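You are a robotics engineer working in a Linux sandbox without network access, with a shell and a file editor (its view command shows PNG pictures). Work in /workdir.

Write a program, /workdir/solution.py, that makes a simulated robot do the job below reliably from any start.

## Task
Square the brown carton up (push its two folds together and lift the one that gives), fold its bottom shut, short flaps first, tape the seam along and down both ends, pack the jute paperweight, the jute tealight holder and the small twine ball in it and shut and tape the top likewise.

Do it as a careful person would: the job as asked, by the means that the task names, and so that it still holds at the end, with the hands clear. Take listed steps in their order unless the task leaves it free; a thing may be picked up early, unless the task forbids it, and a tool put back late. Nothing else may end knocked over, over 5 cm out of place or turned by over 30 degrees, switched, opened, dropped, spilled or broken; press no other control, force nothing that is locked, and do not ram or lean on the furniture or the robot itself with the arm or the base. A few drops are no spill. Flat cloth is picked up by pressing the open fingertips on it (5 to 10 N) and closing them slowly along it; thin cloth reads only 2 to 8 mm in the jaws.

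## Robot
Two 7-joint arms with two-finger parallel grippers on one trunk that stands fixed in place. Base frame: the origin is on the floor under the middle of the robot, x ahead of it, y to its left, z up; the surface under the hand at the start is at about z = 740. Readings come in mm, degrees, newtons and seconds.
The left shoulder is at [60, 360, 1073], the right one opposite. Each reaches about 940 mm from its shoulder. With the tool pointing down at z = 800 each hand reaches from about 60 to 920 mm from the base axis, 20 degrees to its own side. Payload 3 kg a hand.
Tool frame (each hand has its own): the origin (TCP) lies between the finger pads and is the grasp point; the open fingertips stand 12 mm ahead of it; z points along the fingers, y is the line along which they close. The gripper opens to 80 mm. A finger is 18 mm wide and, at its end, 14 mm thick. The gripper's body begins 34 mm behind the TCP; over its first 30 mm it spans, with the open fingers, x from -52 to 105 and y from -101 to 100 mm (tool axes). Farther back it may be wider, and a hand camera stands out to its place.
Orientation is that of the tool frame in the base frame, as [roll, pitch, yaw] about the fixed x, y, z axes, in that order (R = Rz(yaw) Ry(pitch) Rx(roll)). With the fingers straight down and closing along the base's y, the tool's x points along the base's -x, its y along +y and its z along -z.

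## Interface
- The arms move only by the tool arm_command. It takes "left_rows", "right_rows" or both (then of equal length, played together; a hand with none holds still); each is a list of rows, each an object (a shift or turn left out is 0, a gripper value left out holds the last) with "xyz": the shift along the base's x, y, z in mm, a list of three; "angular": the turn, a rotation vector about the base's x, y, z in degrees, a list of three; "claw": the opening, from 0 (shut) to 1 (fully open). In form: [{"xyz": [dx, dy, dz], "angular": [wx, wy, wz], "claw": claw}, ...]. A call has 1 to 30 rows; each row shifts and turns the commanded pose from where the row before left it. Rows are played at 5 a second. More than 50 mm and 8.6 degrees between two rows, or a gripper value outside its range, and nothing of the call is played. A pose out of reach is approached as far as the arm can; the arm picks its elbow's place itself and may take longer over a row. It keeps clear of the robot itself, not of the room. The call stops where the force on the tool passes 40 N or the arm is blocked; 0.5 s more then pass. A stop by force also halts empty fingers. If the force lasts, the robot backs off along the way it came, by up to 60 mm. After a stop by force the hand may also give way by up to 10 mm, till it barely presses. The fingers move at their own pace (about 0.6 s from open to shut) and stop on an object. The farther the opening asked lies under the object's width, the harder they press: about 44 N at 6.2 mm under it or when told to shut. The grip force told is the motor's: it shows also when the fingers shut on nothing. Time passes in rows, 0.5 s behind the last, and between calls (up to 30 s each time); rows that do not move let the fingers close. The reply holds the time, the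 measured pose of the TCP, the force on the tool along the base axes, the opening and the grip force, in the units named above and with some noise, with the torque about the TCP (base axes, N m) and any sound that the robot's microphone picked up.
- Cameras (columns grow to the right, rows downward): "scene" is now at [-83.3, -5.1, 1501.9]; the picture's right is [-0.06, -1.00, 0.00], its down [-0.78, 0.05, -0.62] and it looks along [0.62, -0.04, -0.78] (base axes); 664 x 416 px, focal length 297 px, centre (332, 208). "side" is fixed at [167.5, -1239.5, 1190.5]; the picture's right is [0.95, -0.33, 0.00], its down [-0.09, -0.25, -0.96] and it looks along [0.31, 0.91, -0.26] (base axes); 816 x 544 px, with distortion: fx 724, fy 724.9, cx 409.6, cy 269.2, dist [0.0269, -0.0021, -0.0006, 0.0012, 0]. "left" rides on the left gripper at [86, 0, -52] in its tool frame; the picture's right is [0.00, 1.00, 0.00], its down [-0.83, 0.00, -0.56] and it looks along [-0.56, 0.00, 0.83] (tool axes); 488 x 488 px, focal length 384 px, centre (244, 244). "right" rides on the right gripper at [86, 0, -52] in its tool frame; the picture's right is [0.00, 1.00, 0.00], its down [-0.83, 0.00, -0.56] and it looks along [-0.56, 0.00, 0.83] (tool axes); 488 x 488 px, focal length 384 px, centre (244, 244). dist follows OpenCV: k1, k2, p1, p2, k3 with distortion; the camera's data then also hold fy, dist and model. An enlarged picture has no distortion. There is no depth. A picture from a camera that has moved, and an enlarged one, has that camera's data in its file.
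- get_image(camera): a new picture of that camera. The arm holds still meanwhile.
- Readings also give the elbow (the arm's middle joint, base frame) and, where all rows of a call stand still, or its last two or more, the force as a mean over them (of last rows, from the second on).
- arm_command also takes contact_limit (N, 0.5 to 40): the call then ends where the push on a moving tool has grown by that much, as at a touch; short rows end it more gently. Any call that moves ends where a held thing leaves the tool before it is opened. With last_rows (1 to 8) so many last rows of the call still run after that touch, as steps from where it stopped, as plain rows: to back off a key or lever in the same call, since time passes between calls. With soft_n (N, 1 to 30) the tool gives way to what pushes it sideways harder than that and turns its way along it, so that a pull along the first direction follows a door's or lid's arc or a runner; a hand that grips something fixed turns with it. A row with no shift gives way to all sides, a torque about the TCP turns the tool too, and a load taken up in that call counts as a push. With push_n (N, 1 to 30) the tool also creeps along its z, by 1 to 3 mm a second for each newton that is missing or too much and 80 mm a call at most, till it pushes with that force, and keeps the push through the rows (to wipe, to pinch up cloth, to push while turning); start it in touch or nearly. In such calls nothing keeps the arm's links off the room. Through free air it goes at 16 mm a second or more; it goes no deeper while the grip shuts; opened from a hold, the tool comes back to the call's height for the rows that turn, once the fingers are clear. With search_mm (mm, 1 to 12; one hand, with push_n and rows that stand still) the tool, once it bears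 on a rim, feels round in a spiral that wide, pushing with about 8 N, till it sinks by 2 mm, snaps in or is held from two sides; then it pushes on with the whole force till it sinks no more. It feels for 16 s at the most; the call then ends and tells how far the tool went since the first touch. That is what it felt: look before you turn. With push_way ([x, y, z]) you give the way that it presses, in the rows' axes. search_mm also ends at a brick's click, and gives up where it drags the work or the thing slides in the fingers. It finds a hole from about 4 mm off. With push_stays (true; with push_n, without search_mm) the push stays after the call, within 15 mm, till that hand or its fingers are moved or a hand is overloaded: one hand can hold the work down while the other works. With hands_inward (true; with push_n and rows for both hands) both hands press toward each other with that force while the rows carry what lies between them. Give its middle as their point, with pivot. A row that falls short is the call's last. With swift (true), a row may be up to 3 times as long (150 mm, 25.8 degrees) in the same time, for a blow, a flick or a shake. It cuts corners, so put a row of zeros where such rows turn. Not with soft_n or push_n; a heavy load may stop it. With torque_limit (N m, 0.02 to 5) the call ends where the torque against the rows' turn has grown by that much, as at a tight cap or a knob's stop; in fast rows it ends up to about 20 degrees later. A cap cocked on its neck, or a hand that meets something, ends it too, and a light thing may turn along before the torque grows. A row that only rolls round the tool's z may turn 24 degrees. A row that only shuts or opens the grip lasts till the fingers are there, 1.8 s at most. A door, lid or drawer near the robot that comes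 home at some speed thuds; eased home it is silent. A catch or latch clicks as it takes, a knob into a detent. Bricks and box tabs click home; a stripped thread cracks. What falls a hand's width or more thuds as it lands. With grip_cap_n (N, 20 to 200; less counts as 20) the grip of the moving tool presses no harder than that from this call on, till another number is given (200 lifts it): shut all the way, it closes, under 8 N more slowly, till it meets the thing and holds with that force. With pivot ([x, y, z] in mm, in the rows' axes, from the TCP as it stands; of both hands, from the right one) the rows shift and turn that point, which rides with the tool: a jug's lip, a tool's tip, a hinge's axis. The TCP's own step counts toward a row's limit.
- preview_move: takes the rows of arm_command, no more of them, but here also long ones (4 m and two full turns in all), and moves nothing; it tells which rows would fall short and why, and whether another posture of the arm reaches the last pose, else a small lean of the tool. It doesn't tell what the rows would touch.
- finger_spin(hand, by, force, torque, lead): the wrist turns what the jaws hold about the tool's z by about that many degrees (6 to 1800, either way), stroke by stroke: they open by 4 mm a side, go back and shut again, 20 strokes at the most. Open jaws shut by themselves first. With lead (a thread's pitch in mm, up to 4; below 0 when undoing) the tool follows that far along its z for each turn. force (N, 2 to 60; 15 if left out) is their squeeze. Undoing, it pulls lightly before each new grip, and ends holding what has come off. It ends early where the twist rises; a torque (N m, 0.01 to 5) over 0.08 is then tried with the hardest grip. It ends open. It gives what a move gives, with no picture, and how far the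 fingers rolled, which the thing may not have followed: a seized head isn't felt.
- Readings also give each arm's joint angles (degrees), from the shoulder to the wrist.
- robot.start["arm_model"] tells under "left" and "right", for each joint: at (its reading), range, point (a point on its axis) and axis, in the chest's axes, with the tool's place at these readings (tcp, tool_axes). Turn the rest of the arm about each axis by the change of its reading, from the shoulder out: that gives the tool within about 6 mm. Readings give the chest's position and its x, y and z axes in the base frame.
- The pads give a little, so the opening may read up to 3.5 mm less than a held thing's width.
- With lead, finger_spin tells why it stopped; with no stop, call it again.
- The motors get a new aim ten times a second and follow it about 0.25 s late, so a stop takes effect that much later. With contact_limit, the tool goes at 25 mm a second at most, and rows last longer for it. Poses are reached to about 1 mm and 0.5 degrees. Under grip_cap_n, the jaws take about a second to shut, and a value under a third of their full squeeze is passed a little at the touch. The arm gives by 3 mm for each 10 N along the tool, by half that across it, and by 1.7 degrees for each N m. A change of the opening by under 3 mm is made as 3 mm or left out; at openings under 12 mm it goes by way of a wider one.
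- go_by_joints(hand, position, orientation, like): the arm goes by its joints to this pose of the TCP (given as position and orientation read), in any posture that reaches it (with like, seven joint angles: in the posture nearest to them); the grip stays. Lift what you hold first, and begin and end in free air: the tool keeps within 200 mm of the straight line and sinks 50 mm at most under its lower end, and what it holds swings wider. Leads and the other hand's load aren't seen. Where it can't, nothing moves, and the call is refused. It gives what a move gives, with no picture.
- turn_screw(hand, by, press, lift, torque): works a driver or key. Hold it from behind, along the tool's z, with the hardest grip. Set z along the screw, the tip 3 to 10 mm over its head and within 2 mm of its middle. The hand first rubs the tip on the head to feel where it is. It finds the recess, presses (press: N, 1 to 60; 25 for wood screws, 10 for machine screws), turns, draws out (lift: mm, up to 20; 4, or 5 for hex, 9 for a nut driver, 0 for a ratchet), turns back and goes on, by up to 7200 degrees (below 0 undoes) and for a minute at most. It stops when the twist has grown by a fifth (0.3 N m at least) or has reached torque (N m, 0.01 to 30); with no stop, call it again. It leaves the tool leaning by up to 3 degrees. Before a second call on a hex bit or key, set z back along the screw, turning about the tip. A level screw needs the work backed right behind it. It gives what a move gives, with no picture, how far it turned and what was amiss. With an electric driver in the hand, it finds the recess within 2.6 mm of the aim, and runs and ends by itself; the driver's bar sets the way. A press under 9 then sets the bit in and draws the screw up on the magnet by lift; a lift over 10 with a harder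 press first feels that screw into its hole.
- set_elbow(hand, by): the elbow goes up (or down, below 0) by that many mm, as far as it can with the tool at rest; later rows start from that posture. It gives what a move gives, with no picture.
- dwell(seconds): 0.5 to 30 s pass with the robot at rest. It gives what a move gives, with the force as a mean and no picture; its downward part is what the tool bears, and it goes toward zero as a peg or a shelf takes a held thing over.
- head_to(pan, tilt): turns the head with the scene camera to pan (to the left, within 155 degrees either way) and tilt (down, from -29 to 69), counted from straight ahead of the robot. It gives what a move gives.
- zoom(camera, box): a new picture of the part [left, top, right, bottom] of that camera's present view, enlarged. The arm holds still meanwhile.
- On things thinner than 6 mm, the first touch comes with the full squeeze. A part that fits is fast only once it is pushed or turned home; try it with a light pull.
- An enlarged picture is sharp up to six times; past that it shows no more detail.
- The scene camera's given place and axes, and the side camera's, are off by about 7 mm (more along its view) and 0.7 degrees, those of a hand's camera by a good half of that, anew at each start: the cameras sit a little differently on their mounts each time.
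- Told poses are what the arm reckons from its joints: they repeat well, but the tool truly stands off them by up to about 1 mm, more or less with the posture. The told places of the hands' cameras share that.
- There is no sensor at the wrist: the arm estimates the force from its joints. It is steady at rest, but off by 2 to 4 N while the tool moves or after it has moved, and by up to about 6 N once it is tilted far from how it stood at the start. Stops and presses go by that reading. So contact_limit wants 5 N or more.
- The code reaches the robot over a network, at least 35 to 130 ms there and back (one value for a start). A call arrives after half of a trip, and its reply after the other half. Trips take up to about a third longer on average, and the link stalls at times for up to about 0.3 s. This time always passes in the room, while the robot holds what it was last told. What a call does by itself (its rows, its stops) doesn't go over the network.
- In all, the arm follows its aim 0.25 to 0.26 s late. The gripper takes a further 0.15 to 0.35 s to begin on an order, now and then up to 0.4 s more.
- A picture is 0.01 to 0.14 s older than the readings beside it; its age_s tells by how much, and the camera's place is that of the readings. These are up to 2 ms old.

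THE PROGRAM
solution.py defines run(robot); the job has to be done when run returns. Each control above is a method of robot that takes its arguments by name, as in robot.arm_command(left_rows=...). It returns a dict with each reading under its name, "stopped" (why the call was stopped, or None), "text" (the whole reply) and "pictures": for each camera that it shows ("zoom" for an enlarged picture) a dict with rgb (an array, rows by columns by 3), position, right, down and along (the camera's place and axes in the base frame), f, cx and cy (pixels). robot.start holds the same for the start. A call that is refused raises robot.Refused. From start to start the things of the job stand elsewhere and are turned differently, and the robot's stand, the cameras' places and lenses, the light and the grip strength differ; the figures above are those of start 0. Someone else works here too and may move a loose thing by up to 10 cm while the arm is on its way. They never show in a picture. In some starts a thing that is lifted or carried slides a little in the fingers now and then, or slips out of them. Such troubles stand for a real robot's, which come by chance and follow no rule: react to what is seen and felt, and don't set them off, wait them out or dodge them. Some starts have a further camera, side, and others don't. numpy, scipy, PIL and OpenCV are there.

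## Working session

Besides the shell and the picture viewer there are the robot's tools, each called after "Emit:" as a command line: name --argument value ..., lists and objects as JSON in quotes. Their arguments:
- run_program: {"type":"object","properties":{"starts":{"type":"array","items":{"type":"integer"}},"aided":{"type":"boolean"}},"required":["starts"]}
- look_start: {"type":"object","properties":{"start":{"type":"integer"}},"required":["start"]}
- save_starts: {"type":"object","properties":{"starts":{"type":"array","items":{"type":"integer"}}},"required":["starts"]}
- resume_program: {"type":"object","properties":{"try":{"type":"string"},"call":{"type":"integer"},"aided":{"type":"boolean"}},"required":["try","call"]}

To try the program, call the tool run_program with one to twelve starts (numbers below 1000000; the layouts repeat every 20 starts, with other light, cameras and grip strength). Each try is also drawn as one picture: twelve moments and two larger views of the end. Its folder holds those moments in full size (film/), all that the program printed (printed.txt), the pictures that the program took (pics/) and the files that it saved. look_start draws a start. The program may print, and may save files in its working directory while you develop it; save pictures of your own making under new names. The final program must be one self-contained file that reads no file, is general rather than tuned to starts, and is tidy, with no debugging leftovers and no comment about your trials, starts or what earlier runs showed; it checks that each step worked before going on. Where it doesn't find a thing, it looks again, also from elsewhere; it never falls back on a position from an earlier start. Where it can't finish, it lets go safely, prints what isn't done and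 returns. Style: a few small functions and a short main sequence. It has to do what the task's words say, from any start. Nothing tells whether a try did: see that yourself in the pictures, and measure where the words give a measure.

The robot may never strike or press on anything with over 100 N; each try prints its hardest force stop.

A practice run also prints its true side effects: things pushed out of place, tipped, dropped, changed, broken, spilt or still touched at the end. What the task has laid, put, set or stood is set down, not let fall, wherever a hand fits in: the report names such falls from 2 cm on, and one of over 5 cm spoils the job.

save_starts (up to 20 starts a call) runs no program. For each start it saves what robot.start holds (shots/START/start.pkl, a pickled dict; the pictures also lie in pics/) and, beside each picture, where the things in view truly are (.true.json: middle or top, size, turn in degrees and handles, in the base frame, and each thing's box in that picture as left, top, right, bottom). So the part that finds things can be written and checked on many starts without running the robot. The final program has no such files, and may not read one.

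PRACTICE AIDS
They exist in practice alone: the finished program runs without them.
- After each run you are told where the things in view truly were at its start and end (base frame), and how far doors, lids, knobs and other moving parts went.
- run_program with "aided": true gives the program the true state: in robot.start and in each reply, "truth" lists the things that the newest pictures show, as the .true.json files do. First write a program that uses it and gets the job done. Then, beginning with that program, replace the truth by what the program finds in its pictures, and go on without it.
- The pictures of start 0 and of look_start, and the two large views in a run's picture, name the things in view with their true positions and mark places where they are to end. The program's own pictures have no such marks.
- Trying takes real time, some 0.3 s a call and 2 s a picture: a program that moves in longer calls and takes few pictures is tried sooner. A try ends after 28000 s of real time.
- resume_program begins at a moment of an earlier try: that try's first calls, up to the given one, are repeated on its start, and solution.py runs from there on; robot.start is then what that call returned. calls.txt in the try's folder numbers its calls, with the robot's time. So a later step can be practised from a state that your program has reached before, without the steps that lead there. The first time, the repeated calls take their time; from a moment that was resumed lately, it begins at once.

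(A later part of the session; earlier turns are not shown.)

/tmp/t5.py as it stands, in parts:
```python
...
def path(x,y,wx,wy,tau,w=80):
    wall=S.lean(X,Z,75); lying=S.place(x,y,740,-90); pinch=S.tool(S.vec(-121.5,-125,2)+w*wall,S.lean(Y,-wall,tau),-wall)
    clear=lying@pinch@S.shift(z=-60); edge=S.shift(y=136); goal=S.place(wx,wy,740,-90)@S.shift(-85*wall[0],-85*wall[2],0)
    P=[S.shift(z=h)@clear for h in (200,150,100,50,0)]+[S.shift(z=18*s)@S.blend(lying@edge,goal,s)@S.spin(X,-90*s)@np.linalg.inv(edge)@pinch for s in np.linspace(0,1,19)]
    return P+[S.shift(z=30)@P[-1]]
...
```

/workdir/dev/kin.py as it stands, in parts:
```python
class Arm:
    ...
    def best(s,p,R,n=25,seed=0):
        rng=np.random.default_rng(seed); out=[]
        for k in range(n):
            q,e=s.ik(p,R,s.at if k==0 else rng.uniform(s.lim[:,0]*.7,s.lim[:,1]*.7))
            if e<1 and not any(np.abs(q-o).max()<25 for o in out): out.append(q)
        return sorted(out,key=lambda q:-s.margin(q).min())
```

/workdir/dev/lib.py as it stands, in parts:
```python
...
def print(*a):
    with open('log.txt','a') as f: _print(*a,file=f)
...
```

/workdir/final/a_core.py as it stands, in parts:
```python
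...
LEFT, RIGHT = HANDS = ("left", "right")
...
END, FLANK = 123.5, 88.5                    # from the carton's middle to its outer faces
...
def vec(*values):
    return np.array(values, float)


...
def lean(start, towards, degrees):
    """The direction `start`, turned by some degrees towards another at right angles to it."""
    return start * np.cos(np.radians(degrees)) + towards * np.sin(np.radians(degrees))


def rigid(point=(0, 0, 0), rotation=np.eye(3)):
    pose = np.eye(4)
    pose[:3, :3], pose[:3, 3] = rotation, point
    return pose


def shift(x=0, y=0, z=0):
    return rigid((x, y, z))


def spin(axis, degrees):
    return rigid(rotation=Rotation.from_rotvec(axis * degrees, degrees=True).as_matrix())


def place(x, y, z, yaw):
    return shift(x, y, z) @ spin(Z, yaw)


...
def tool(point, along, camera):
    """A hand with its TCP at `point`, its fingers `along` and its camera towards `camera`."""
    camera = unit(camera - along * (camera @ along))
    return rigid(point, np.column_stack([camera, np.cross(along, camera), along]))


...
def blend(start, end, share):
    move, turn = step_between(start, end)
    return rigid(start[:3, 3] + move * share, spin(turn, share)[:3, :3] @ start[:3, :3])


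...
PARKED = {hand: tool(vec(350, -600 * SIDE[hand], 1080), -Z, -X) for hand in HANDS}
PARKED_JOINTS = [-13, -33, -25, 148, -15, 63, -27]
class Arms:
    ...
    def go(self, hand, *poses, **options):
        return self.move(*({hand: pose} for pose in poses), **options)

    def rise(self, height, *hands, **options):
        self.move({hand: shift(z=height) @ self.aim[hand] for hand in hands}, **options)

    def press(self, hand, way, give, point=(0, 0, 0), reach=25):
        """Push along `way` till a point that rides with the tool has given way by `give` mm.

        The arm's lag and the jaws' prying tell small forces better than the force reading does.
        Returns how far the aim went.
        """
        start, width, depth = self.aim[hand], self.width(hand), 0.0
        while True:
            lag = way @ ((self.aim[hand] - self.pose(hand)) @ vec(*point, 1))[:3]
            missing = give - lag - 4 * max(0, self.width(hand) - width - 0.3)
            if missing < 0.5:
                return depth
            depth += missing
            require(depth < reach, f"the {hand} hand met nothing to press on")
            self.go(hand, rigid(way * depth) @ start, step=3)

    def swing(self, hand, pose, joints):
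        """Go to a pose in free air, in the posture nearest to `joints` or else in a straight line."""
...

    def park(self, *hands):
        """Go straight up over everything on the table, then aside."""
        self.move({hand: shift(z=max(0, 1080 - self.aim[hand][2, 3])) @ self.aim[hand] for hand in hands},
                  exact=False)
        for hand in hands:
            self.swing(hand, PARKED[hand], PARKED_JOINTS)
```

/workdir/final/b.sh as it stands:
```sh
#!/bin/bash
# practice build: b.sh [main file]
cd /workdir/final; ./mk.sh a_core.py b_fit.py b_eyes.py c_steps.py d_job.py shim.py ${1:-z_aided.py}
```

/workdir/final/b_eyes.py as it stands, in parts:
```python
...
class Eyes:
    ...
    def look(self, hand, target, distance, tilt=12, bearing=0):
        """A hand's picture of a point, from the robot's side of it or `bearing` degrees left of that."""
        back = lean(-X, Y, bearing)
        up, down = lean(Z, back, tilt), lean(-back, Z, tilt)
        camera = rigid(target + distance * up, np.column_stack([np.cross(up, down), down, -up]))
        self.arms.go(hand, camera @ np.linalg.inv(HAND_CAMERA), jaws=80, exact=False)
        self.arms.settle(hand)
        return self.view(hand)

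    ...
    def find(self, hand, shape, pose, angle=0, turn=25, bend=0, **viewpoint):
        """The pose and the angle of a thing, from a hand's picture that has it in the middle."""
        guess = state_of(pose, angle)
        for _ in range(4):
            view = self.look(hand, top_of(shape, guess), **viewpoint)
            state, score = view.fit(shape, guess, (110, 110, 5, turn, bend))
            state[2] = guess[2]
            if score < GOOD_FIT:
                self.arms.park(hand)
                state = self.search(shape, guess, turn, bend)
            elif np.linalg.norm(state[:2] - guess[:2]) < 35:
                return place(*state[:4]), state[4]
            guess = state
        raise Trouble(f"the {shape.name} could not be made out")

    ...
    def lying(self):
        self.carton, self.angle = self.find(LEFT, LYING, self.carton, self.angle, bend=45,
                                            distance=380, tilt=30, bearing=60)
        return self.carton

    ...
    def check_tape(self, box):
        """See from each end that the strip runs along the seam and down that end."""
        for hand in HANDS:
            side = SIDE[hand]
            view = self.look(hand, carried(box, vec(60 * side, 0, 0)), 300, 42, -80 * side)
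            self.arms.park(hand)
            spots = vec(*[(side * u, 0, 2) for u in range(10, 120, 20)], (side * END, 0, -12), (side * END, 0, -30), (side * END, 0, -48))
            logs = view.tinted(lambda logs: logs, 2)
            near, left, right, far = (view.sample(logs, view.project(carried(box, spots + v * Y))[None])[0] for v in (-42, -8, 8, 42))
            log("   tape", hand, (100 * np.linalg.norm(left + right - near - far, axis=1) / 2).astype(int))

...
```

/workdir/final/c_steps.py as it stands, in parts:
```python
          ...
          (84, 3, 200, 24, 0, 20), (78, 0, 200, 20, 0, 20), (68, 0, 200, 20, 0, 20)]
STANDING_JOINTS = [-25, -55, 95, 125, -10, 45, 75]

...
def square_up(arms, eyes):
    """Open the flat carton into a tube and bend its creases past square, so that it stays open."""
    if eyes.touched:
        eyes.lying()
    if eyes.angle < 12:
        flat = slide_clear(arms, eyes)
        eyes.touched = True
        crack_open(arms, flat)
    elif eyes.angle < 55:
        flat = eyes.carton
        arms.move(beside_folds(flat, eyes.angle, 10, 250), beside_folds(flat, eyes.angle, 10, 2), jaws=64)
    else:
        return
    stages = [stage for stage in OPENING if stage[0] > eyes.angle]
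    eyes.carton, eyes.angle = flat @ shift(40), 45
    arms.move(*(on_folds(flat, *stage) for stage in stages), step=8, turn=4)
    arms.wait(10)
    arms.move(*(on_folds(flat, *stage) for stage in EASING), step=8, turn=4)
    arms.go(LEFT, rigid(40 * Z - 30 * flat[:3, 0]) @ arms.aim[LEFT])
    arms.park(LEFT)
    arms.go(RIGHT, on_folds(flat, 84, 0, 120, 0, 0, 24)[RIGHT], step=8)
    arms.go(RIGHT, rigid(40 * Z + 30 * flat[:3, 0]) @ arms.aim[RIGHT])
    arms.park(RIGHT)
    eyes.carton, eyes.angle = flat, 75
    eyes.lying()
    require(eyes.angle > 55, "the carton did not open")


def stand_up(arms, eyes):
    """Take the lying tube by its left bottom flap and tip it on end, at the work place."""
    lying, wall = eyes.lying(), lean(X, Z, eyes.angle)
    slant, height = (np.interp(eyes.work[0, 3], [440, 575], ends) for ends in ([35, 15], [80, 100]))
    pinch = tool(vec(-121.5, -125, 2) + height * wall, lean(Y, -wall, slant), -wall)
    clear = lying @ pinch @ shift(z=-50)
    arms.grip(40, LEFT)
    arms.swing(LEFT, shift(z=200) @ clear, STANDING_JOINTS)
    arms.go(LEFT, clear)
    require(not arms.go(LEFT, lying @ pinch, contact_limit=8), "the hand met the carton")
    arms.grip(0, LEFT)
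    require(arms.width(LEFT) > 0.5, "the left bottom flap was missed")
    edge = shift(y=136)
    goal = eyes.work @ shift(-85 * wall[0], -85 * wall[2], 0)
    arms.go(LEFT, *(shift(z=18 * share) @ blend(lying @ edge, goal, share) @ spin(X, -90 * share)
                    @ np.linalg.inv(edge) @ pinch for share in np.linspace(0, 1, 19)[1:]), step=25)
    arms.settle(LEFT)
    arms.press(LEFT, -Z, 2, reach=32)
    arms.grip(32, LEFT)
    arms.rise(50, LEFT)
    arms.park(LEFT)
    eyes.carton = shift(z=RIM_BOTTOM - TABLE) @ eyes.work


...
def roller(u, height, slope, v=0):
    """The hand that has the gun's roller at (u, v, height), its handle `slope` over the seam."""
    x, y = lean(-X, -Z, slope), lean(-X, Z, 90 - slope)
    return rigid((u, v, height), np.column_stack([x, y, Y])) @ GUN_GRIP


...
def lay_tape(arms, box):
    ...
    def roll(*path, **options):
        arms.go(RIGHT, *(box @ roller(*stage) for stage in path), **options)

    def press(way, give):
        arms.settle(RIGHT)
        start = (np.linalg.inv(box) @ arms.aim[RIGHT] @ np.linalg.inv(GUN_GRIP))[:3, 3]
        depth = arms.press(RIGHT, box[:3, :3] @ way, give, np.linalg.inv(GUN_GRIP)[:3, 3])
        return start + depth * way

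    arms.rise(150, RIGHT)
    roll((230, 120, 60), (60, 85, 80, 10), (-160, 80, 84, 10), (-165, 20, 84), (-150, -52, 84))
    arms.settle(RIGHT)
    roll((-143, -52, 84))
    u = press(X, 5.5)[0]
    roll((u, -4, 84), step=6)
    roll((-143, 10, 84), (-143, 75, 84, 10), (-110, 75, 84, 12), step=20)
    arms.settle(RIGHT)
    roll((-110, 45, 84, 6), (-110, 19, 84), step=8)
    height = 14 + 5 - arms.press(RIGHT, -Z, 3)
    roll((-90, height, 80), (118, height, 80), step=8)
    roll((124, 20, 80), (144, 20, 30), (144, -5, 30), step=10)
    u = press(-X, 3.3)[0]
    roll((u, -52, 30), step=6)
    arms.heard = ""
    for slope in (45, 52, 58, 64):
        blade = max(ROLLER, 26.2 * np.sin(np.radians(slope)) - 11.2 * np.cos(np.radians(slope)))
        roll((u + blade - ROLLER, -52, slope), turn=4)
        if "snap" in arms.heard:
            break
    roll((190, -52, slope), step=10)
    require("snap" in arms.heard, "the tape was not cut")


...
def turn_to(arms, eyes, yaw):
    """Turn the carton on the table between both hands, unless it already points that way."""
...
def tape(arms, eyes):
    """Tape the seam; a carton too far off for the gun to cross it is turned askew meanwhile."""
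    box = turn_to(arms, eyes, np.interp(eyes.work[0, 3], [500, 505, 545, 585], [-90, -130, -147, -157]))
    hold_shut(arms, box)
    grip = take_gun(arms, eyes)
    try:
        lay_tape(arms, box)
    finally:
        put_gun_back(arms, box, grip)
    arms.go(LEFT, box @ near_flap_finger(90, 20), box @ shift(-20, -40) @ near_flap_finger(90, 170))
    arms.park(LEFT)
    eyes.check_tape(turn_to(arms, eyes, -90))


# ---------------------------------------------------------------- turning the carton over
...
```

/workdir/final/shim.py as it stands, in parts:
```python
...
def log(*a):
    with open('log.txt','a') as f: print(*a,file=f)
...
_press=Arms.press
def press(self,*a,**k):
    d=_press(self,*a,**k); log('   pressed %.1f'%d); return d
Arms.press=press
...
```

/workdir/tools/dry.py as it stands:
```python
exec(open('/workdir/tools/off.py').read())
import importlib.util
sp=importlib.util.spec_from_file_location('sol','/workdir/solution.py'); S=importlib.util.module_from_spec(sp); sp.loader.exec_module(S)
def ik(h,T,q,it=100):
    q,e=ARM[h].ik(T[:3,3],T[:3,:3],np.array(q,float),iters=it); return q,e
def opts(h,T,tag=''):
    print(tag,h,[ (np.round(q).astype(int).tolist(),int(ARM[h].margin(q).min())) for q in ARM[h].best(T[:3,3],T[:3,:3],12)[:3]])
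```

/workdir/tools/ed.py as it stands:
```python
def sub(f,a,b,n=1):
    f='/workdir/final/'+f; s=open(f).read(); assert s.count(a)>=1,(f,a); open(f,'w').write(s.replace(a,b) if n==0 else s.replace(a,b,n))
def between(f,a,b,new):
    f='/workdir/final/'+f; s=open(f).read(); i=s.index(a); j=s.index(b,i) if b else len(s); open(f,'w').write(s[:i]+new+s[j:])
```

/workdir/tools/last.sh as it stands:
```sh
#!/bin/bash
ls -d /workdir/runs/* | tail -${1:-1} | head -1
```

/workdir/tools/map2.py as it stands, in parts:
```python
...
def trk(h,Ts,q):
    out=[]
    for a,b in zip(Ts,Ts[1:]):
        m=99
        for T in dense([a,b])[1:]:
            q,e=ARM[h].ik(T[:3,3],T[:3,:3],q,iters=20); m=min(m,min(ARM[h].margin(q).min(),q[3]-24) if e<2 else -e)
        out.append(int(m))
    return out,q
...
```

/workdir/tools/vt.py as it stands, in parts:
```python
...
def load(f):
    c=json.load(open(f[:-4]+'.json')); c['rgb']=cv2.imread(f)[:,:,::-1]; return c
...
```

Emit:
resume_program --try "057_start5" --call 79 --aided true

```text
start 5: the program ran to its end; ended at 144 s after 25 calls; force stops 0; side effects: carton is still touched; carton left is still touched; carton right is still touched; picture: runs/060_start5/film.png
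truly, at the start (base frame, mm): brown carton middle [637.0, -209.0, 742.0], turned -89.0 degrees; jute paperweight middle [703.0, 113.0, 765.0], turned -158.0 degrees; brown carton inside top [592.0, -210.0, 828.0], turned -89.0 degrees; jute tealight holder middle [666.0, 206.0, 769.0], turned -158.0 degrees; small twine ball middle [741.0, 21.0, 770.0], turned -158.0 degrees; project board middle [703.0, 113.0, 744.0], turned -158.0 degrees; brown carton back bottom flap middle [546.0, -381.0, 752.0], turned to 0.0 degrees (shut 90.0, open 0.0); brown carton back wall middle [640.0, -379.0, 752.0], turned to 178.0 degrees (shut 90.0, open 0.0); brown carton front bottom flap middle [543.0, -211.0, 742.0], turned to 0.0 degrees (shut 90.0, open 0.0); brown carton left bottom flap middle [546.0, -176.0, 749.0], turned to 0.0 degrees (shut 90.0, open 0.0); brown carton right bottom flap middle [550.0, -416.0, 745.0], turned to -0.0 degrees (shut 90.0, open 0.0); brown carton left wall middle [636.0, -174.0, 749.0], turned to 2.0 degrees (shut 90.0, open 0.0); brown carton back top flap middle [733.0, -377.0, 752.0], turned to 0.0 degrees (shut 90.0, open 0.0); brown carton front top flap middle [730.0, -208.0, 742.0], turned to 0.0 degrees (shut 90.0, open 0.0); brown carton left top flap middle [726.0, -173.0, 749.0], turned to 0.0 degrees (shut 90.0, open 0.0)
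truly, at the end (base frame, mm): brown carton middle [572.0, -281.0, 776.0], turned -90.0 degrees; jute paperweight middle [703.0, 113.0, 765.0], turned -158.0 degrees; jute tealight holder middle [666.0, 206.0, 769.0], turned -158.0 degrees; small twine ball middle [741.0, 21.0, 770.0], turned -158.0 degrees; brown carton right wall middle [571.0, -451.0, 811.0], turned to 67.1 degrees (shut 90.0, open 0.0); brown carton left wall middle [572.0, -217.0, 877.0], turned to 67.1 degrees (shut 90.0, open 0.0); brown carton right bottom flap middle [481.0, -450.0, 811.0], turned to -0.0 degrees (shut 90.0, open 0.0); brown carton left bottom flap middle [482.0, -216.0, 877.0], turned to 0.0 degrees (shut 90.0, open 0.0); brown carton left top flap middle [662.0, -217.0, 877.0], turned to 0.0 degrees (shut 90.0, open 0.0); brown carton back wall middle [571.0, -387.0, 913.0], turned to 112.9 degrees (shut 90.0, open 0.0); brown carton back bottom flap middle [477.0, -386.0, 912.0], turned to 0.0 degrees (shut 90.0, open 0.0); brown carton front bottom flap middle [478.0, -280.0, 775.0], turned to 0.0 degrees (shut 90.0, open 0.0); brown carton back top flap middle [665.0, -387.0, 913.0], turned to 0.0 degrees (shut 90.0, open 0.0); brown carton front top flap middle [666.0, -281.0, 776.0], turned to 0.0 degrees (shut 90.0, open 0.0); red tape gun middle [764.0, -624.0, 769.0], turned -1.0 degrees; project board middle [703.0, 113.0, 744.0], turned -158.0 degrees
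truly, parts that move: brown carton back bottom flap turns from 90 (shut) to 0 (open) degrees: 0 at the start, 0 to 0 on the way, 0 at the end; brown carton back wall turns from 90 (shut) to 0 (open) degrees: 178 at the start, 112.9 to 178 on the way, 112.9 at the end; brown carton front bottom flap turns from 90 (shut) to 0 (open) degrees: 0 at the start, 0 to 0 on the way, 0 at the end; brown carton left bottom flap turns from 90 (shut) to 0 (open) degrees: 0 at the start, 0 to 0 on the way, 0 at the end; brown carton right bottom flap turns from 90 (shut) to 0 (open) degrees: -0 at the start, -0 to -0 on the way, -0 at the end; brown carton left wall turns from 90 (shut) to 0 (open) degrees: 2 at the start, 2 to 67.1 on the way, 67.1 at the end; brown carton back top flap turns from 90 (shut) to 0 (open) degrees: 0 at the start, 0 to 0 on the way, 0 at the end; brown carton front top flap turns from 90 (shut) to 0 (open) degrees: 0 at the start, 0 to 0 on the way, 0 at the end
```

```bash
cd /workdir && cat $(tools/last.sh)/log.txt | grep -v get | cut -c1-170
```

```text
1 resumed:999 dwe L[575 -83 753] F[2 19 2] w64.0 R[569 -500 804] F[-1 -16 3] w64.0 | C[575 -212 742] y-91 t0
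2 arm L[573 -85 753] F[1 17 -1] w64.0 R[569 -502 805] F[-2 -16 4] w64.0 | C[574 -214 742] y-91 t0
4 arm L[572 -86 752] F[1 17 -3] w64.0 R[569 -504 806] F[0 -15 2] w64.0 | C[574 -216 742] y-90 t0
6 arm L[571 -87 753] F[2 18 -2] w64.0 R[569 -504 807] F[-1 -14 4] w64.0 | C[574 -217 742] y-90 t0
8 arm L[571 -90 756] F[3 18 -2] w64.0 R[569 -505 814] F[0 -15 3] w64.0 | C[574 -220 744] y-90 t1
10 arm L[571 -94 758] F[1 17 -1] w64.0 R[569 -505 822] F[-1 -13 4] w64.0 | C[573 -224 745] y-90 t2
12 arm L[571 -96 762] F[2 17 -2] w64.0 R[569 -504 828] F[-2 -14 5] w64.0 | C[574 -227 747] y-90 t2
14 arm L[571 -103 768] F[3 16 -2] w64.0 R[569 -506 837] F[0 -12 5] w64.0 | C[574 -234 750] y-90 t4
16 arm L[571 -114 775] F[2 10 -2] w64.0 R[569 -505 844] F[0 -8 2] w64.0 | C[573 -245 754] y-90 t6
18 arm L[570 -122 782] F[1 4 -2] w64.0 R[569 -504 850] F[-2 -2 0] w64.0 | C[573 -254 758] y-90 t7
20 arm L[570 -133 793] F[0 3 -2] w64.0 R[569 -506 854] F[-2 -1 -1] w64.0 | rw=58 C[572 -263 763] y-90 t10
22 arm L[569 -142 804] F[1 3 -2] w64.0 R[569 -508 859] F[-1 -1 -1] w64.0 | rw=63 C[572 -272 769] y-90 t13
24 arm L[570 -152 814] F[-1 2 -2] w64.0 R[569 -511 864] F[-1 0 0] w64.0 | rw=67 C[572 -281 775] y-90 t15
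```

```bash
cd /workdir && cat > tools/map7.py <<'E'
exec(open('/workdir/tools/map2.py').read().split("def job")[0])
def job(a):
    fx,fy,x,y,slant,cam,height=a; lying=S.place(fx,fy,740,-90); wall=S.lean(X,Z,78); W=S.place(x,y,740,-90)
    pinch=S.tool(S.vec(-121.5,-125,2)+height*wall,S.lean(Y,-wall,slant),cam*wall)
    clear=lying@pinch@S.shift(z=-50); edge=S.shift(y=136); goal=W@S.shift(-85*wall[0],-85*wall[2],0)
    Ts=[S.shift(z=200)@clear,clear,lying@pinch]+[S.shift(z=18*s)@S.blend(lying@edge,goal,s)@S.spin(X,-90*s)@np.linalg.inv(edge)@pinch for s in(.25,.5,.75,1)]
    Ts+=[S.shift(z=50)@Ts[-1]]
    o=[]
    for q in ARM['left'].best(Ts[0][:3,3],Ts[0][:3,:3],10)[:3]:
        r,q2=trk('left',Ts,q); P=ARM['left'].fk(q)[2]
        o.append('      %s elbow %s %s %s'%(q.astype(int),P[3].astype(int),' '.join('%4d'%k for k in r),q2.astype(int)))
    return a,o
if __name__=='__main__':
    pts=[(fx,fy,x,y,s,c,h) for fx,fy,x,y,s in((375,-230,385,-170,35),(470,-260,500,-225,25),(567,-237,582,-160,15),(567,-237,582,-160,25)) for c,h in((-1,95),(1,70))]
    with Pool(2) as p:
        for a,o in p.imap(job,pts): print(a); print('\n'.join(o),flush=True)
E
python3 tools/map7.py
```

```text
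(375, -230, 385, -170, 35, -1, 95)
      [ -6 -51  85 130  -5  50  75] elbow [-173  252 1274]   32   29   37   38   46   52   55 [-79 -37 106  93  41 111   9]
      [ 41   1  48 126 -58  76 111] elbow [  65  271 1387]  -39   10   16   31   46   61   72 [ 65  17 -25  96  22  99  24]
(375, -230, 385, -170, 35, 1, 70)
      [  9  25  88 126 -74  94 -58] elbow [ 183  255 1356]   46   48   39   38   42   56   64 [   7   15   40  102   10   93 -143]
      [ 34   4  55 127 -60  76 -64] elbow [  76  264 1384]   45   48   39   38   42   56   63 [  12   14   35  102   12   94 -144]
      [ 98   2  -8 128 -58  73 -66] elbow [  58  265 1385]   44   48   39   38   42   56   59 [  33   12   12  102   16   95 -148]
(470, -260, 500, -225, 25, -1, 95)
      [-22 -56  91 127 -12  38  79] elbow [-155  183 1244]   23   20   30   47   53   45   39 [-102  -53  112   63   52  114   11]
      [ 48   9  34 121 -76  77 114] elbow [ 104  237 1372]  -57    7   26   36   59   48   42 [ 54  36 -20  66  22 102  24]
(470, -260, 500, -225, 25, 1, 70)
      [ 16  27  72 122 -89  92 -60] elbow [ 196  237 1343]   50   56   50   50   56   57   51 [  16   34   36   75   -3   95 -139]
      [ 42  12  41 123 -78  78 -61] elbow [ 119  231 1367]   50   56   50   50   56   57   51 [  19   33   33   75   -1   95 -141]
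      [ 97  10 -17 123 -71  69 -64] elbow [  65  224 1370]   50   56   49   49   56   57   51 [  27   30   20   75    3   95 -144]
(567, -237, 582, -160, 15, -1, 95)
      [-32 -67  91 131 -15  20  83] elbow [-141  130 1190]   11    8   19   44   52   46   43 [-105  -52  110   67   48  103    2]
(567, -237, 582, -160, 15, 1, 70)
      [ 96  13 -26 125 -87  64 -56] elbow [  80  212 1363]   48   56   49   49   53   54   55 [  23   27   16   79    0   87 -152]
      [ 43  13  29 125 -94  74 -56] elbow [ 136  231 1363]   48   57   49   49   53   57   55 [  16   28   26   79   -5   87 -150]
      [  12   25   65  126 -103   87  -58] elbow [ 206  252 1344]   47   56   49   49   53   59   55 [  13   29   30   79   -7   87 -149]
(567, -237, 582, -160, 25, -1, 95)
      [-34 -53  92 128 -19  27  79] elbow [-104  146 1257]   21   18   30   48   52   33   24 [-118  -58  112   48   55  120    6]
      [ 35  10  36 122 -83  68 112] elbow [ 131  249 1372]  -49    1    5   21   53   36   28 [ 17  46  30  52  -9 107  31]
      [  8  19  67 121 -90  78 112] elbow [ 181  265 1360]   -8    2    5   21   53   36   28 [ 17  46  30  52  -9 107  31]
(567, -237, 582, -160, 25, 1, 70)
      [ 27  13  44 123 -86  70 -64] elbow [ 149  247 1366]   50   57   51   51   59   47   41 [  13   39   32   65   -7  102 -148]
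      [  4  27  72 123 -96  84 -64] elbow [ 219  268 1343]   50   57   51   51   59   47   41 [  12   39   34   65   -8  102 -147]
      [ 94  10 -26 123 -77  58 -65] elbow [  85  224 1369]   50   57   51   50   58   47   41 [  21   36   20   65    0  101 -151]
```

```bash
cd /workdir && python3 - <<'E'
import json,glob
for s in range(20):
    seen={}
    for f in glob.glob(f'shots/{s}/**/*.true.json',recursive=True):
        d=json.load(open(f)); d=d if isinstance(d,list) else d.get('things',d)
        for t in d: seen[t['name']]=t
    t=seen.get('carton leaflet')
    print(s,t and (t['centre'],t['size'],t['yaw']),[ (n,np['centre'][:2]) for n,np in seen.items() if not any(k in n for k in('carton','jute','twine','board','gun')) and np['centre'][1]<450 and np['centre'][1]>-1000 and np['centre'][0]<1100])
E
cat > tools/map5.py <<'E'
exec(open('/workdir/tools/map2.py').read().split("def job")[0])
def job(a):
    x,y,yaw,rim,s=a; B=S.place(x,y,rim,yaw); G=S.place(860+140,-650,770.5,0)@S.GUN_GRIP
    if x<450: G=S.place(640,-680,770.5,0)@S.GUN_GRIP
    P=[(230, 120, 60), (60, 85, 80, 10), (-160, 80, 84, 10), (-150, -52, 84),(-143,75,84,10),(-110,19,84),(118,12,80),(144,20,s),(130,-52,s),(140,-52,58),(190,-52,58),(260,110,64)]
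    q,e=ik('right',S.shift(z=150)@G,[0,30,0,90,0,60,0])
    Ts=[S.shift(z=150)@G]+[B@S.roller(*p) for p in P]+[S.shift(z=200)@G]
    T=B@S.roller(130,-46,s)
    return a,trk('right',Ts,q),(T@S.vec(0,0,-210,1))[:3].round()
if __name__=='__main__':
    pts=[(x,y,yaw,r,s) for x,y,yaw in((385,-160,-90),(500,-230,-90),(550,-160,-147),(575,-170,-157),(595,-160,-157)) for r in(927,843.5) for s in (14,)]
    with Pool(2) as p:
        for a,r,w in p.imap(job,pts): print(a,' '.join('%4d'%k for k in r[0]),w,flush=True)
E
final/b.sh; python3 tools/map5.py
```

```text
0 None []
1 ([715.0, -145.0, 873.0], [420.0, 193.0, 265.0], -90.0) []
2 ([683.0, -95.0, 873.0], [420.0, 193.0, 265.0], -89.0) []
3 None []
4 ([865.0, -245.0, 873.0], [420.0, 193.0, 265.0], -90.0) []
5 None []
6 None []
7 ([765.0, -195.0, 873.0], [420.0, 193.0, 265.0], -90.0) []
8 None []
9 None []
10 None []
11 ([787.0, -114.0, 873.0], [420.0, 193.0, 265.0], -100.0) []
12 ([715.0, -195.0, 873.0], [420.0, 193.0, 265.0], -90.0) []
13 None []
14 ([815.0, -145.0, 873.0], [420.0, 193.0, 265.0], -90.0) []
15 ([715.0, -195.0, 873.0], [420.0, 193.0, 265.0], -90.0) []
16 None []
17 None []
18 None []
19 ([822.0, -151.0, 873.0], [420.0, 193.0, 265.0], -101.0) []
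(385, -160, -90, 927, 14)   27   30   40   53   50   52   47   46   50   54   53   31   27 [ 585. -527.  974.]
(385, -160, -90, 843.5, 14)   27   42   50   60   57   60   57   55   57   54   55   42   27 [ 585. -527.  891.]
(500, -230, -90, 927, 14)   17   19   24   32   29   38   37   27   32   38   41   19   13 [ 700. -597.  974.]
(500, -230, -90, 843.5, 14)   29   31   37   41   40   46   47   35   35   41   50   31   33 [ 700. -597.  891.]
(550, -160, -147, 927, 14)   33   36   28   34   37   47   46   16   16   18   22   23   37 [ 352. -528.  974.]
(550, -160, -147, 843.5, 14)   26   29   38   41   44   52   43   17   19   21   21   20   30 [ 352. -528.  891.]
(575, -170, -157, 927, 14)   25   29   30   36   38   48   42    6    7   10   15   16   29 [ 316. -498.  974.]
(575, -170, -157, 843.5, 14)   17   22   39   42   46   53   39    8   11   14   14   13   22 [ 316. -498.  891.]
(595, -160, -157, 927, 14)   27   31   14   24   28   40   46    8    9   12   18   18   31 [ 336. -488.  974.]
(595, -160, -157, 843.5, 14)   19   24   28   32   37   46   42   10   13   17   17   15   24 [ 336. -488.  891.]
```

```bash
cd /workdir
python3 - <<'E'
import sys; sys.path.insert(0,'tools')
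from ed import *
sub('c_steps.py','for stage in stages), step=8, turn=4)','for stage in stages), step=4, turn=2)')
sub('c_steps.py','STANDING_JOINTS = [-25, -55, 95, 125, -10, 45, 75]','STANDING_JOINTS = [40, 10, 40, 124, -80, 75, -60]')
between('c_steps.py','    slant, height = (np.interp','    clear = lying','''    pinch = tool(vec(-121.5, -125, 2) + 95 * wall, lean(Y, -wall, 20), wall)
''')
sub('c_steps.py','(-150, -52, 84))','(-150, -46, 84))')
sub('c_steps.py','''    roll((-143, -52, 84))
    u = press(X, 5.5)[0]''','''    roll((-143, -46, 84))
    u = press(X, 7.5)[0]''')
sub('c_steps.py','''(144, 20, 30), (144, -5, 30), step=10)
    u = press(-X, 3.3)[0]
    roll((u, -52, 30), step=6)''','''(144, 20, 14), (144, -5, 14), step=10)
    u = press(-X, 2.5)[0]
    roll((u, -46, 14), step=6)''')
sub('c_steps.py','ROLLER, -52, slope)','ROLLER, -46, slope)')
sub('c_steps.py','roll((190, -52, slope)','roll((190, -46, slope)')
sub('a_core.py','            self.go(hand, rigid(way * depth) @ start, step=3)','            self.go(hand, *[rigid(way * depth) @ start] * 3, step=3)')
between('a_core.py','    def park(',None,'''    def park(self, *hands):
        """Go straight up over everything on the table, then aside."""
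        hands = [hand for hand in hands if np.linalg.norm(self.aim[hand] - PARKED[hand]) > 10]
        for hand in hands:
            self.rise(max(0, 1080 - self.aim[hand][2, 3]), hand, exact=False)
        for hand in hands:
            self.swing(hand, PARKED[hand], PARKED_JOINTS)
''')
sub('b_eyes.py','''        back = lean(-X, Y, bearing)
''','''        self.arms.park(*set(HANDS) - {hand})
        back = lean(-X, Y, bearing)
''')
sub('b_eyes.py','''            self.arms.park(hand)
            spots''','''            spots''')
sub('b_eyes.py','(side * END, 0, -12), (side * END, 0, -30), (side * END, 0, -48))','(side * END, 0, -12), (side * END, 0, -30), (side * END, 0, -50))')
sub('shim.py',"d=_press(self,*a,**k); log('   pressed %.1f'%d); return d","d=_press(self,*a,**k); log('   pressed %.1f'%d,'g',self.readings[a[0]+'_gripper_force'],'T',(vec(*self.readings[a[0]+'_wrist_torque'])*100).astype(int)); return d")
E
cat > tools/sum.sh <<'E'
#!/bin/bash
# summary of runs: sum.sh 056
for d in $(ls -d /workdir/runs/$1* | sort -V); do echo "-- $(basename $d): $(grep -c '== step' $d/log.txt) steps, $(grep -c '== end' $d/log.txt) end; $(grep offsets $d/log.txt | sed 's/.*work/work/')"; 
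awk '/^== step/{s=$3} $1+0>0{c=$1} /TROUBLE|GAVE/{print "   s" s " c" c " " substr($0,1,110)} /thud/{print "   s" s " " substr($0,1,60) " thud"} /HEARD/&&(s==5||s==13){x=substr($0,index($0,"HEARD")+6); gsub(/rip/,"r",x); gsub(/snap/,"S",x); gsub(/[, ]/,"",x); p=p" "substr(x,1,6)} /pressed/&&(s==5||s==13){p=p" <"$2">"; g=$4} /   tape/{sub(/ *tape (left|right) */,""); t=t $0} END{print "   g" g p; if (t) print "   " t}' $d/log.txt; done
E
grep -n "park(\*HANDS)\|eyes.check_tape" final/*.py; python3 - <<'E'
import sys; sys.path.insert(0,'/workdir/tools')
from ed import *
sub('c_steps.py','''    eyes.check_tape(turn_to(arms, eyes, -90))
''','''    eyes.check_tape(turn_to(arms, eyes, -90))
    arms.park(RIGHT)
''')
E
final/b.sh
```

```text
final/b_eyes.py:80:        self.arms.park(*HANDS)
final/c_steps.py:337:    eyes.check_tape(turn_to(arms, eyes, -90))
final/c_steps.py:366:    arms.park(*HANDS)
```

Emit:
run_program --starts '[3,5,6,7]' --aided true

```text
start 3: the program ran to its end; ended at 337 s after 193 calls; force stops 1, the hardest at 40 N; side effects: none; picture: runs/061_start3/film.png
truly, at the start (base frame, mm): brown carton middle [470.0, -240.0, 742.0], turned -90.0 degrees; jute paperweight middle [505.0, 95.0, 765.0], turned -153.0 degrees; brown carton inside top [425.0, -240.0, 828.0], turned -90.0 degrees; jute tealight holder middle [459.0, 184.0, 769.0], turned -153.0 degrees; small twine ball middle [551.0, 6.0, 770.0], turned -153.0 degrees; brown carton back wall middle [470.0, -410.0, 752.0], turned to 178.0 degrees (shut 90.0, open 0.0); brown carton back bottom flap middle [376.0, -410.0, 752.0], turned to 0.0 degrees (shut 90.0, open 0.0); brown carton right wall middle [470.0, -445.0, 745.0], turned to 2.0 degrees (shut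 90.0, open 0.0); brown carton right bottom flap middle [380.0, -445.0, 745.0], turned to -0.0 degrees (shut 90.0, open 0.0); brown carton back top flap middle [564.0, -410.0, 752.0], turned to 0.0 degrees (shut 90.0, open 0.0); project board middle [505.0, 95.0, 744.0], turned -153.0 degrees; brown carton front bottom flap middle [376.0, -240.0, 742.0], turned to 0.0 degrees (shut 90.0, open 0.0); brown carton right top flap middle [560.0, -445.0, 745.0], turned to -0.0 degrees (shut 90.0, open 0.0); brown carton left wall middle [470.0, -205.0, 749.0], turned to 2.0 degrees (shut 90.0, open 0.0); brown carton left bottom flap middle [380.0, -205.0, 749.0], turned to 0.0 degrees (shut 90.0, open 0.0); brown carton front top flap middle [564.0, -240.0, 742.0], turned to 0.0 degrees (shut 90.0, open 0.0)
truly, at the end (base frame, mm): brown carton middle [415.0, -253.0, 742.0], turned -90.0 degrees; jute paperweight middle [505.0, 95.0, 765.0], turned -153.0 degrees; brown carton inside top [370.0, -253.0, 828.0], turned -90.0 degrees; jute tealight holder middle [459.0, 184.0, 769.0], turned -153.0 degrees; small twine ball middle [551.0, 6.0, 770.0], turned -153.0 degrees; brown carton right bottom flap middle [325.0, -393.0, 826.0], turned to -0.1 degrees (shut 90.0, open 0.0); brown carton right wall middle [415.0, -393.0, 826.0], turned to 77.3 degrees (shut 90.0, open 0.0); brown carton back bottom flap middle [321.0, -290.0, 911.0], turned to 0.1 degrees (shut 90.0, open 0.0); red tape gun middle [500.0, -629.0, 769.0], turned 0.0 degrees; brown carton back wall middle [415.0, -290.0, 911.0], turned to 102.7 degrees (shut 90.0, open 0.0); brown carton right top flap middle [505.0, -393.0, 826.0], turned to -0.1 degrees (shut 90.0, open 0.0); brown carton back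 top flap middle [509.0, -290.0, 911.0], turned to 0.1 degrees (shut 90.0, open 0.0); lining kit tray middle [610.0, 608.0, 758.0], turned -90.0 degrees
truly, parts that move: brown carton back wall turns from 90 (shut) to 0 (open) degrees: 178 at the start, 52.7 to 178 on the way, 102.7 at the end; brown carton back bottom flap turns from 90 (shut) to 0 (open) degrees: 0 at the start, 0 to 0.1 on the way, 0.1 at the end; brown carton right wall turns from 90 (shut) to 0 (open) degrees: 2 at the start, 2 to 127.3 on the way, 77.3 at the end; brown carton right bottom flap turns from 90 (shut) to 0 (open) degrees: -0 at the start, -0.1 to -0 on the way, -0.1 at the end; brown carton back top flap turns from 90 (shut) to 0 (open) degrees: 0 at the start, 0 to 0.1 on the way, 0.1 at the end; brown carton front bottom flap turns from 90 (shut) to 0 (open) degrees: 0 at the start, 0 to 0.4 on the way, 0.3 at the end; brown carton right top flap turns from 90 (shut) to 0 (open) degrees: -0 at the start, -0.1 to -0 on the way, -0.1 at the end; brown carton left wall turns from 90 (shut) to 0 (open) degrees: 2 at the start, 2 to 127.3 on the way, 77.3 at the end
Trouble: the arm was stopped (stopped in row 20 (right hand): the force on the tool passed its limit at 40 N (the readings are from after the stop); the commanded pose is now the measured one).
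Trouble: the left hand fell short.
Trouble: the left hand fell short.
Trouble: the left hand fell short.
GAVE UP 2

start 5: the program ran to its end; ended at 700 s after 356 calls; force stops 0; side effects: none; picture: runs/061_start5/film.png
truly, at the start (base frame, mm): brown carton middle [637.0, -209.0, 742.0], turned -89.0 degrees; jute paperweight middle [703.0, 113.0, 765.0], turned -158.0 degrees; brown carton inside top [592.0, -210.0, 828.0], turned -89.0 degrees; jute tealight holder middle [666.0, 206.0, 769.0], turned -158.0 degrees; small twine ball middle [741.0, 21.0, 770.0], turned -158.0 degrees; project board middle [703.0, 113.0, 744.0], turned -158.0 degrees; brown carton back bottom flap middle [546.0, -381.0, 752.0], turned to 0.0 degrees (shut 90.0, open 0.0); brown carton back wall middle [640.0, -379.0, 752.0], turned to 178.0 degrees (shut 90.0, open 0.0); brown carton front bottom flap middle [543.0, -211.0, 742.0], turned to 0.0 degrees (shut 90.0, open 0.0); brown carton left bottom flap middle [546.0, -176.0, 749.0], turned to 0.0 degrees (shut 90.0, open 0.0); brown carton right bottom flap middle [550.0, -416.0, 745.0], turned to -0.0 degrees (shut 90.0, open 0.0); brown carton left wall middle [636.0, -174.0, 749.0], turned to 2.0 degrees (shut 90.0, open 0.0); brown carton back top flap middle [733.0, -377.0, 752.0], turned to 0.0 degrees (shut 90.0, open 0.0); brown carton front top flap middle [730.0, -208.0, 742.0], turned to 0.0 degrees (shut 90.0, open 0.0); brown carton left top flap middle [726.0, -173.0, 749.0], turned to 0.0 degrees (shut 90.0, open 0.0)
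truly, at the end (base frame, mm): brown carton middle [528.0, -114.0, 876.0], turned -155.0 degrees; jute paperweight middle [703.0, 113.0, 765.0], turned -158.0 degrees; brown carton inside top [565.0, -192.0, 921.0], turned -155.0 degrees; jute tealight holder middle [666.0, 206.0, 769.0], turned -158.0 degrees; small twine ball middle [741.0, 21.0, 770.0], turned -158.0 degrees; brown carton right wall middle [454.0, -245.0, 876.0], turned to 89.7 degrees (shut 90.0, open 0.0); brown carton right bottom flap middle [493.0, -226.0, 925.0], turned to 87.5 degrees (shut 90.0, open 0.0); brown carton back bottom flap middle [587.0, -241.0, 955.0], turned to 49.8 degrees (shut 90.0, open 0.0)
truly, parts that move: brown carton back bottom flap turns from 90 (shut) to 0 (open) degrees: 0 at the start, -1.3 to 86.5 on the way, 49.8 at the end; brown carton back wall turns from 90 (shut) to 0 (open) degrees: 178 at the start, 49.3 to 178 on the way, 90.3 at the end; brown carton front bottom flap turns from 90 (shut) to 0 (open) degrees: 0 at the start, -3.3 to 90 on the way, 51.5 at the end; brown carton left bottom flap turns from 90 (shut) to 0 (open) degrees: 0 at the start, -3.3 to 122 on the way, 87.6 at the end; brown carton right bottom flap turns from 90 (shut) to 0 (open) degrees: -0 at the start, -0 to 123.5 on the way, 87.5 at the end; brown carton left wall turns from 90 (shut) to 0 (open) degrees: 2 at the start, 2 to 130.7 on the way, 89.7 at the end; brown carton back top flap turns from 90 (shut) to 0 (open) degrees: 0 at the start, -0.1 to 1.5 on the way, 1 at the end; brown carton front top flap turns from 90 (shut) to 0 (open) degrees: 0 at the start, -0.4 to 0.7 on the way, 0.7 at the end
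Trouble: the right hand met nothing to press on.
Trouble: the right hand met nothing to press on.
Trouble: the right hand met nothing to press on.
GAVE UP 5

start 6: the program ran to its end; ended at 331 s after 190 calls; force stops 1, the hardest at 40 N; side effects: none; picture: runs/061_start6/film.png
truly, at the start (base frame, mm): jute paperweight middle [419.0, 121.0, 765.0], turned -8.0 degrees; brown carton inside top [364.0, -214.0, 828.0], turned -67.0 degrees; jute tealight holder middle [405.0, 22.0, 769.0], turned -8.0 degrees; small twine ball middle [433.0, 220.0, 770.0], turned -8.0 degrees; project board middle [419.0, 121.0, 744.0], turned -8.0 degrees; brown carton back wall middle [473.0, -352.0, 752.0], turned to 178.0 degrees (shut 90.0, open 0.0); brown carton back top flap middle [559.0, -314.0, 752.0], turned to 0.0 degrees (shut 90.0, open 0.0); brown carton right wall middle [487.0, -384.0, 745.0], turned to 2.0 degrees (shut 90.0, open 0.0); brown carton right top flap middle [569.0, -348.0, 745.0], turned to -0.0 degrees (shut 90.0, open 0.0); brown carton front top flap middle [491.0, -159.0, 742.0], turned to 0.0 degrees (shut 90.0, open 0.0); brown carton left wall middle [391.0, -164.0, 749.0], turned to 2.0 degrees (shut 90.0, open 0.0); brown carton back bottom flap middle [386.0, -389.0, 752.0], turned to 0.0 degrees (shut 90.0, open 0.0); brown carton left top flap middle [474.0, -128.0, 749.0], turned to 0.0 degrees (shut 90.0, open 0.0); brown carton right bottom flap middle [404.0, -420.0, 745.0], turned to -0.0 degrees (shut 90.0, open 0.0); brown carton front bottom flap middle [319.0, -233.0, 742.0], turned to 0.0 degrees (shut 90.0, open 0.0); brown carton left bottom flap middle [308.0, -199.0, 749.0], turned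 to 0.0 degrees (shut 90.0, open 0.0)
truly, at the end (base frame, mm): brown carton middle [379.0, -316.0, 742.0], turned -88.0 degrees; jute paperweight middle [419.0, 121.0, 765.0], turned -8.0 degrees; brown carton inside top [335.0, -317.0, 828.0], turned -88.0 degrees; jute tealight holder middle [405.0, 22.0, 769.0], turned -8.0 degrees; small twine ball middle [433.0, 220.0, 770.0], turned -8.0 degrees; brown carton right wall middle [383.0, -455.0, 827.0], turned to 78.2 degrees (shut 90.0, open 0.0); brown carton right bottom flap middle [293.0, -457.0, 826.0], turned to -0.1 degrees (shut 90.0, open 0.0); brown carton back wall middle [380.0, -350.0, 912.0], turned to 101.8 degrees (shut 90.0, open 0.0); brown carton back bottom flap middle [287.0, -353.0, 912.0], turned to 0.4 degrees (shut 90.0, open 0.0); brown carton right top flap middle [473.0, -452.0, 826.0], turned to -0.0 degrees (shut 90.0, open 0.0); brown carton back top flap middle [474.0, -348.0, 912.0], turned to 0.0 degrees (shut 90.0, open 0.0); red tape gun middle [511.0, -570.0, 769.0], turned 11.0 degrees; lining kit tray middle [610.0, 658.0, 758.0], turned -90.0 degrees; brown carton front bottom flap middle [286.0, -318.0, 742.0], turned to 0.3 degrees (shut 90.0, open 0.0)
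truly, parts that move: brown carton back wall turns from 90 (shut) to 0 (open) degrees: 178 at the start, 52.2 to 178 on the way, 101.8 at the end; brown carton back top flap turns from 90 (shut) to 0 (open) degrees: 0 at the start, 0 to 0 on the way, 0 at the end; brown carton right wall turns from 90 (shut) to 0 (open) degrees: 2 at the start, 2 to 127.8 on the way, 78.2 at the end; brown carton right top flap turns from 90 (shut) to 0 (open) degrees: -0 at the start, -0 to -0 on the way, -0 at the end; brown carton front top flap turns from 90 (shut) to 0 (open) degrees: 0 at the start, 0 to 0 on the way, 0 at the end; brown carton left wall turns from 90 (shut) to 0 (open) degrees: 2 at the start, 2 to 127.8 on the way, 78.2 at the end; brown carton back bottom flap turns from 90 (shut) to 0 (open) degrees: 0 at the start, 0 to 0.4 on the way, 0.4 at the end; brown carton left top flap turns from 90 (shut) to 0 (open) degrees: 0 at the start, 0 to 0 on the way, 0 at the end
Trouble: the arm was stopped (stopped in row 24 (left hand): the force on the tool passed its limit at 40 N (the readings are from after the stop); the commanded pose is now the measured one).
Trouble: the left hand fell short.
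Trouble: the left hand fell short.
Trouble: the left hand fell short.
GAVE UP 2

start 7: the program ran to its end; ended at 549 s after 288 calls; force stops 0; side effects: none; picture: runs/061_start7/film.png
truly, at the start (base frame, mm): brown carton middle [470.0, -140.0, 742.0], turned -90.0 degrees; jute paperweight middle [566.0, 148.0, 765.0], turned 98.0 degrees; brown carton inside top [425.0, -140.0, 828.0], turned -90.0 degrees; jute tealight holder middle [665.0, 162.0, 769.0], turned 98.0 degrees; small twine ball middle [467.0, 134.0, 770.0], turned 98.0 degrees; brown carton left wall middle [470.0, -105.0, 749.0], turned to 2.0 degrees (shut 90.0, open 0.0); brown carton front top flap middle [564.0, -140.0, 742.0], turned to 0.0 degrees (shut 90.0, open 0.0); brown carton left top flap middle [560.0, -105.0, 749.0], turned to 0.0 degrees (shut 90.0, open 0.0); brown carton back wall middle [470.0, -310.0, 752.0], turned to 178.0 degrees (shut 90.0, open 0.0); brown carton back top flap middle [564.0, -310.0, 752.0], turned to 0.0 degrees (shut 90.0, open 0.0); brown carton front bottom flap middle [376.0, -140.0, 742.0], turned to 0.0 degrees (shut 90.0, open 0.0); brown carton left bottom flap middle [380.0, -105.0, 749.0], turned to 0.0 degrees (shut 90.0, open 0.0); brown carton back bottom flap middle [376.0, -310.0, 752.0], turned to 0.0 degrees (shut 90.0, open 0.0); project board middle [566.0, 148.0, 744.0], turned 98.0 degrees; carton leaflet middle [765.0, -195.0, 873.0], turned -90.0 degrees; red tape gun middle [500.0, -530.0, 769.0], turned 0.0 degrees
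truly, at the end (base frame, mm): brown carton middle [304.0, -217.0, 876.0], turned -89.0 degrees; jute paperweight middle [566.0, 148.0, 765.0], turned 98.0 degrees; brown carton inside top [391.0, -215.0, 921.0], turned -89.0 degrees; jute tealight holder middle [665.0, 162.0, 769.0], turned 98.0 degrees; small twine ball middle [467.0, 134.0, 770.0], turned 98.0 degrees; brown carton right wall middle [394.0, -339.0, 876.0], turned to 88.8 degrees (shut 90.0, open 0.0); brown carton right bottom flap middle [393.0, -296.0, 925.0], turned to 88.3 degrees (shut 90.0, open 0.0); red tape gun middle [498.0, -530.0, 769.0], turned 1.0 degrees; brown carton right top flap middle [394.0, -339.0, 787.0], turned to -0.0 degrees (shut 90.0, open 0.0); brown carton front bottom flap middle [338.0, -217.0, 953.0], turned to 52.9 degrees (shut 90.0, open 0.0); brown carton back bottom flap middle [444.0, -217.0, 954.0], turned to 51.1 degrees (shut 90.0, open 0.0); lining kit tray middle [610.0, 708.0, 758.0], turned -90.0 degrees
truly, parts that move: brown carton left wall turns from 90 (shut) to 0 (open) degrees: 2 at the start, 2 to 128.6 on the way, 88.8 at the end; brown carton front top flap turns from 90 (shut) to 0 (open) degrees: 0 at the start, 0 to 1.6 on the way, 0.8 at the end; brown carton left top flap turns from 90 (shut) to 0 (open) degrees: 0 at the start, 0 to 0 on the way, 0 at the end; brown carton back wall turns from 90 (shut) to 0 (open) degrees: 178 at the start, 51.4 to 178 on the way, 91.2 at the end; brown carton back top flap turns from 90 (shut) to 0 (open) degrees: 0 at the start, 0 to 1.5 on the way, 1 at the end; brown carton front bottom flap turns from 90 (shut) to 0 (open) degrees: 0 at the start, -1.9 to 90.3 on the way, 52.9 at the end;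 brown carton left bottom flap turns from 90 (shut) to 0 (open) degrees: 0 at the start, -3.3 to 127 on the way, 88.4 at the end; brown carton back bottom flap turns from 90 (shut) to 0 (open) degrees: 0 at the start, -0.4 to 88.2 on the way, 51.1 at the end
Trouble: the right hand met nothing to press on.
Trouble: the right hand met nothing to press on.
Trouble: the right hand met nothing to press on.
GAVE UP 5
```

```bash
cd /workdir && tools/sum.sh 061
```

```text
-- 061_start3: 3 steps, 0 end; work [ 385. -170.] flat [ 415.  -321.6]
   s1 c79 TROUBLE the arm was stopped (stopped in row 20 (right hand): the force on the tool passed its limit at 40 N (t
   s2 c151 TROUBLE the left hand fell short
   s2 c167 TROUBLE the left hand fell short
   s2 c183 TROUBLE the left hand fell short
   s2 c193 GAVE UP 2
   g
-- 061_start5: 6 steps, 0 end; work [ 583.  -163.3] flat [ 566.  -291.6]
   s5 c245 TROUBLE the right hand met nothing to press on
   s5 c296 TROUBLE the right hand met nothing to press on
   s5 c346 TROUBLE the right hand met nothing to press on
   s5 c356 GAVE UP 5
   g1.0 <4.8> <4.7> <4.6>
-- 061_start6: 3 steps, 0 end; work [ 385.  -270.7] flat [ 375.  -283.2]
   s1 c126 TROUBLE the arm was stopped (stopped in row 24 (left hand): the force on the tool passed its limit at 40 N (th
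   s2 c148 TROUBLE the left hand fell short
   s2 c164 TROUBLE the left hand fell short
   s2 c180 TROUBLE the left hand fell short
   s2 c190 GAVE UP 2
   g
-- 061_start7: 6 steps, 0 end; work [ 385. -170.] flat [ 465.  -215.2]
   s5 c177 TROUBLE the right hand met nothing to press on
   s5 c227 TROUBLE the right hand met nothing to press on
   s5 c278 TROUBLE the right hand met nothing to press on
   s5 c288 GAVE UP 5
   g0.3 <5.8> <5.7> <5.1>
```

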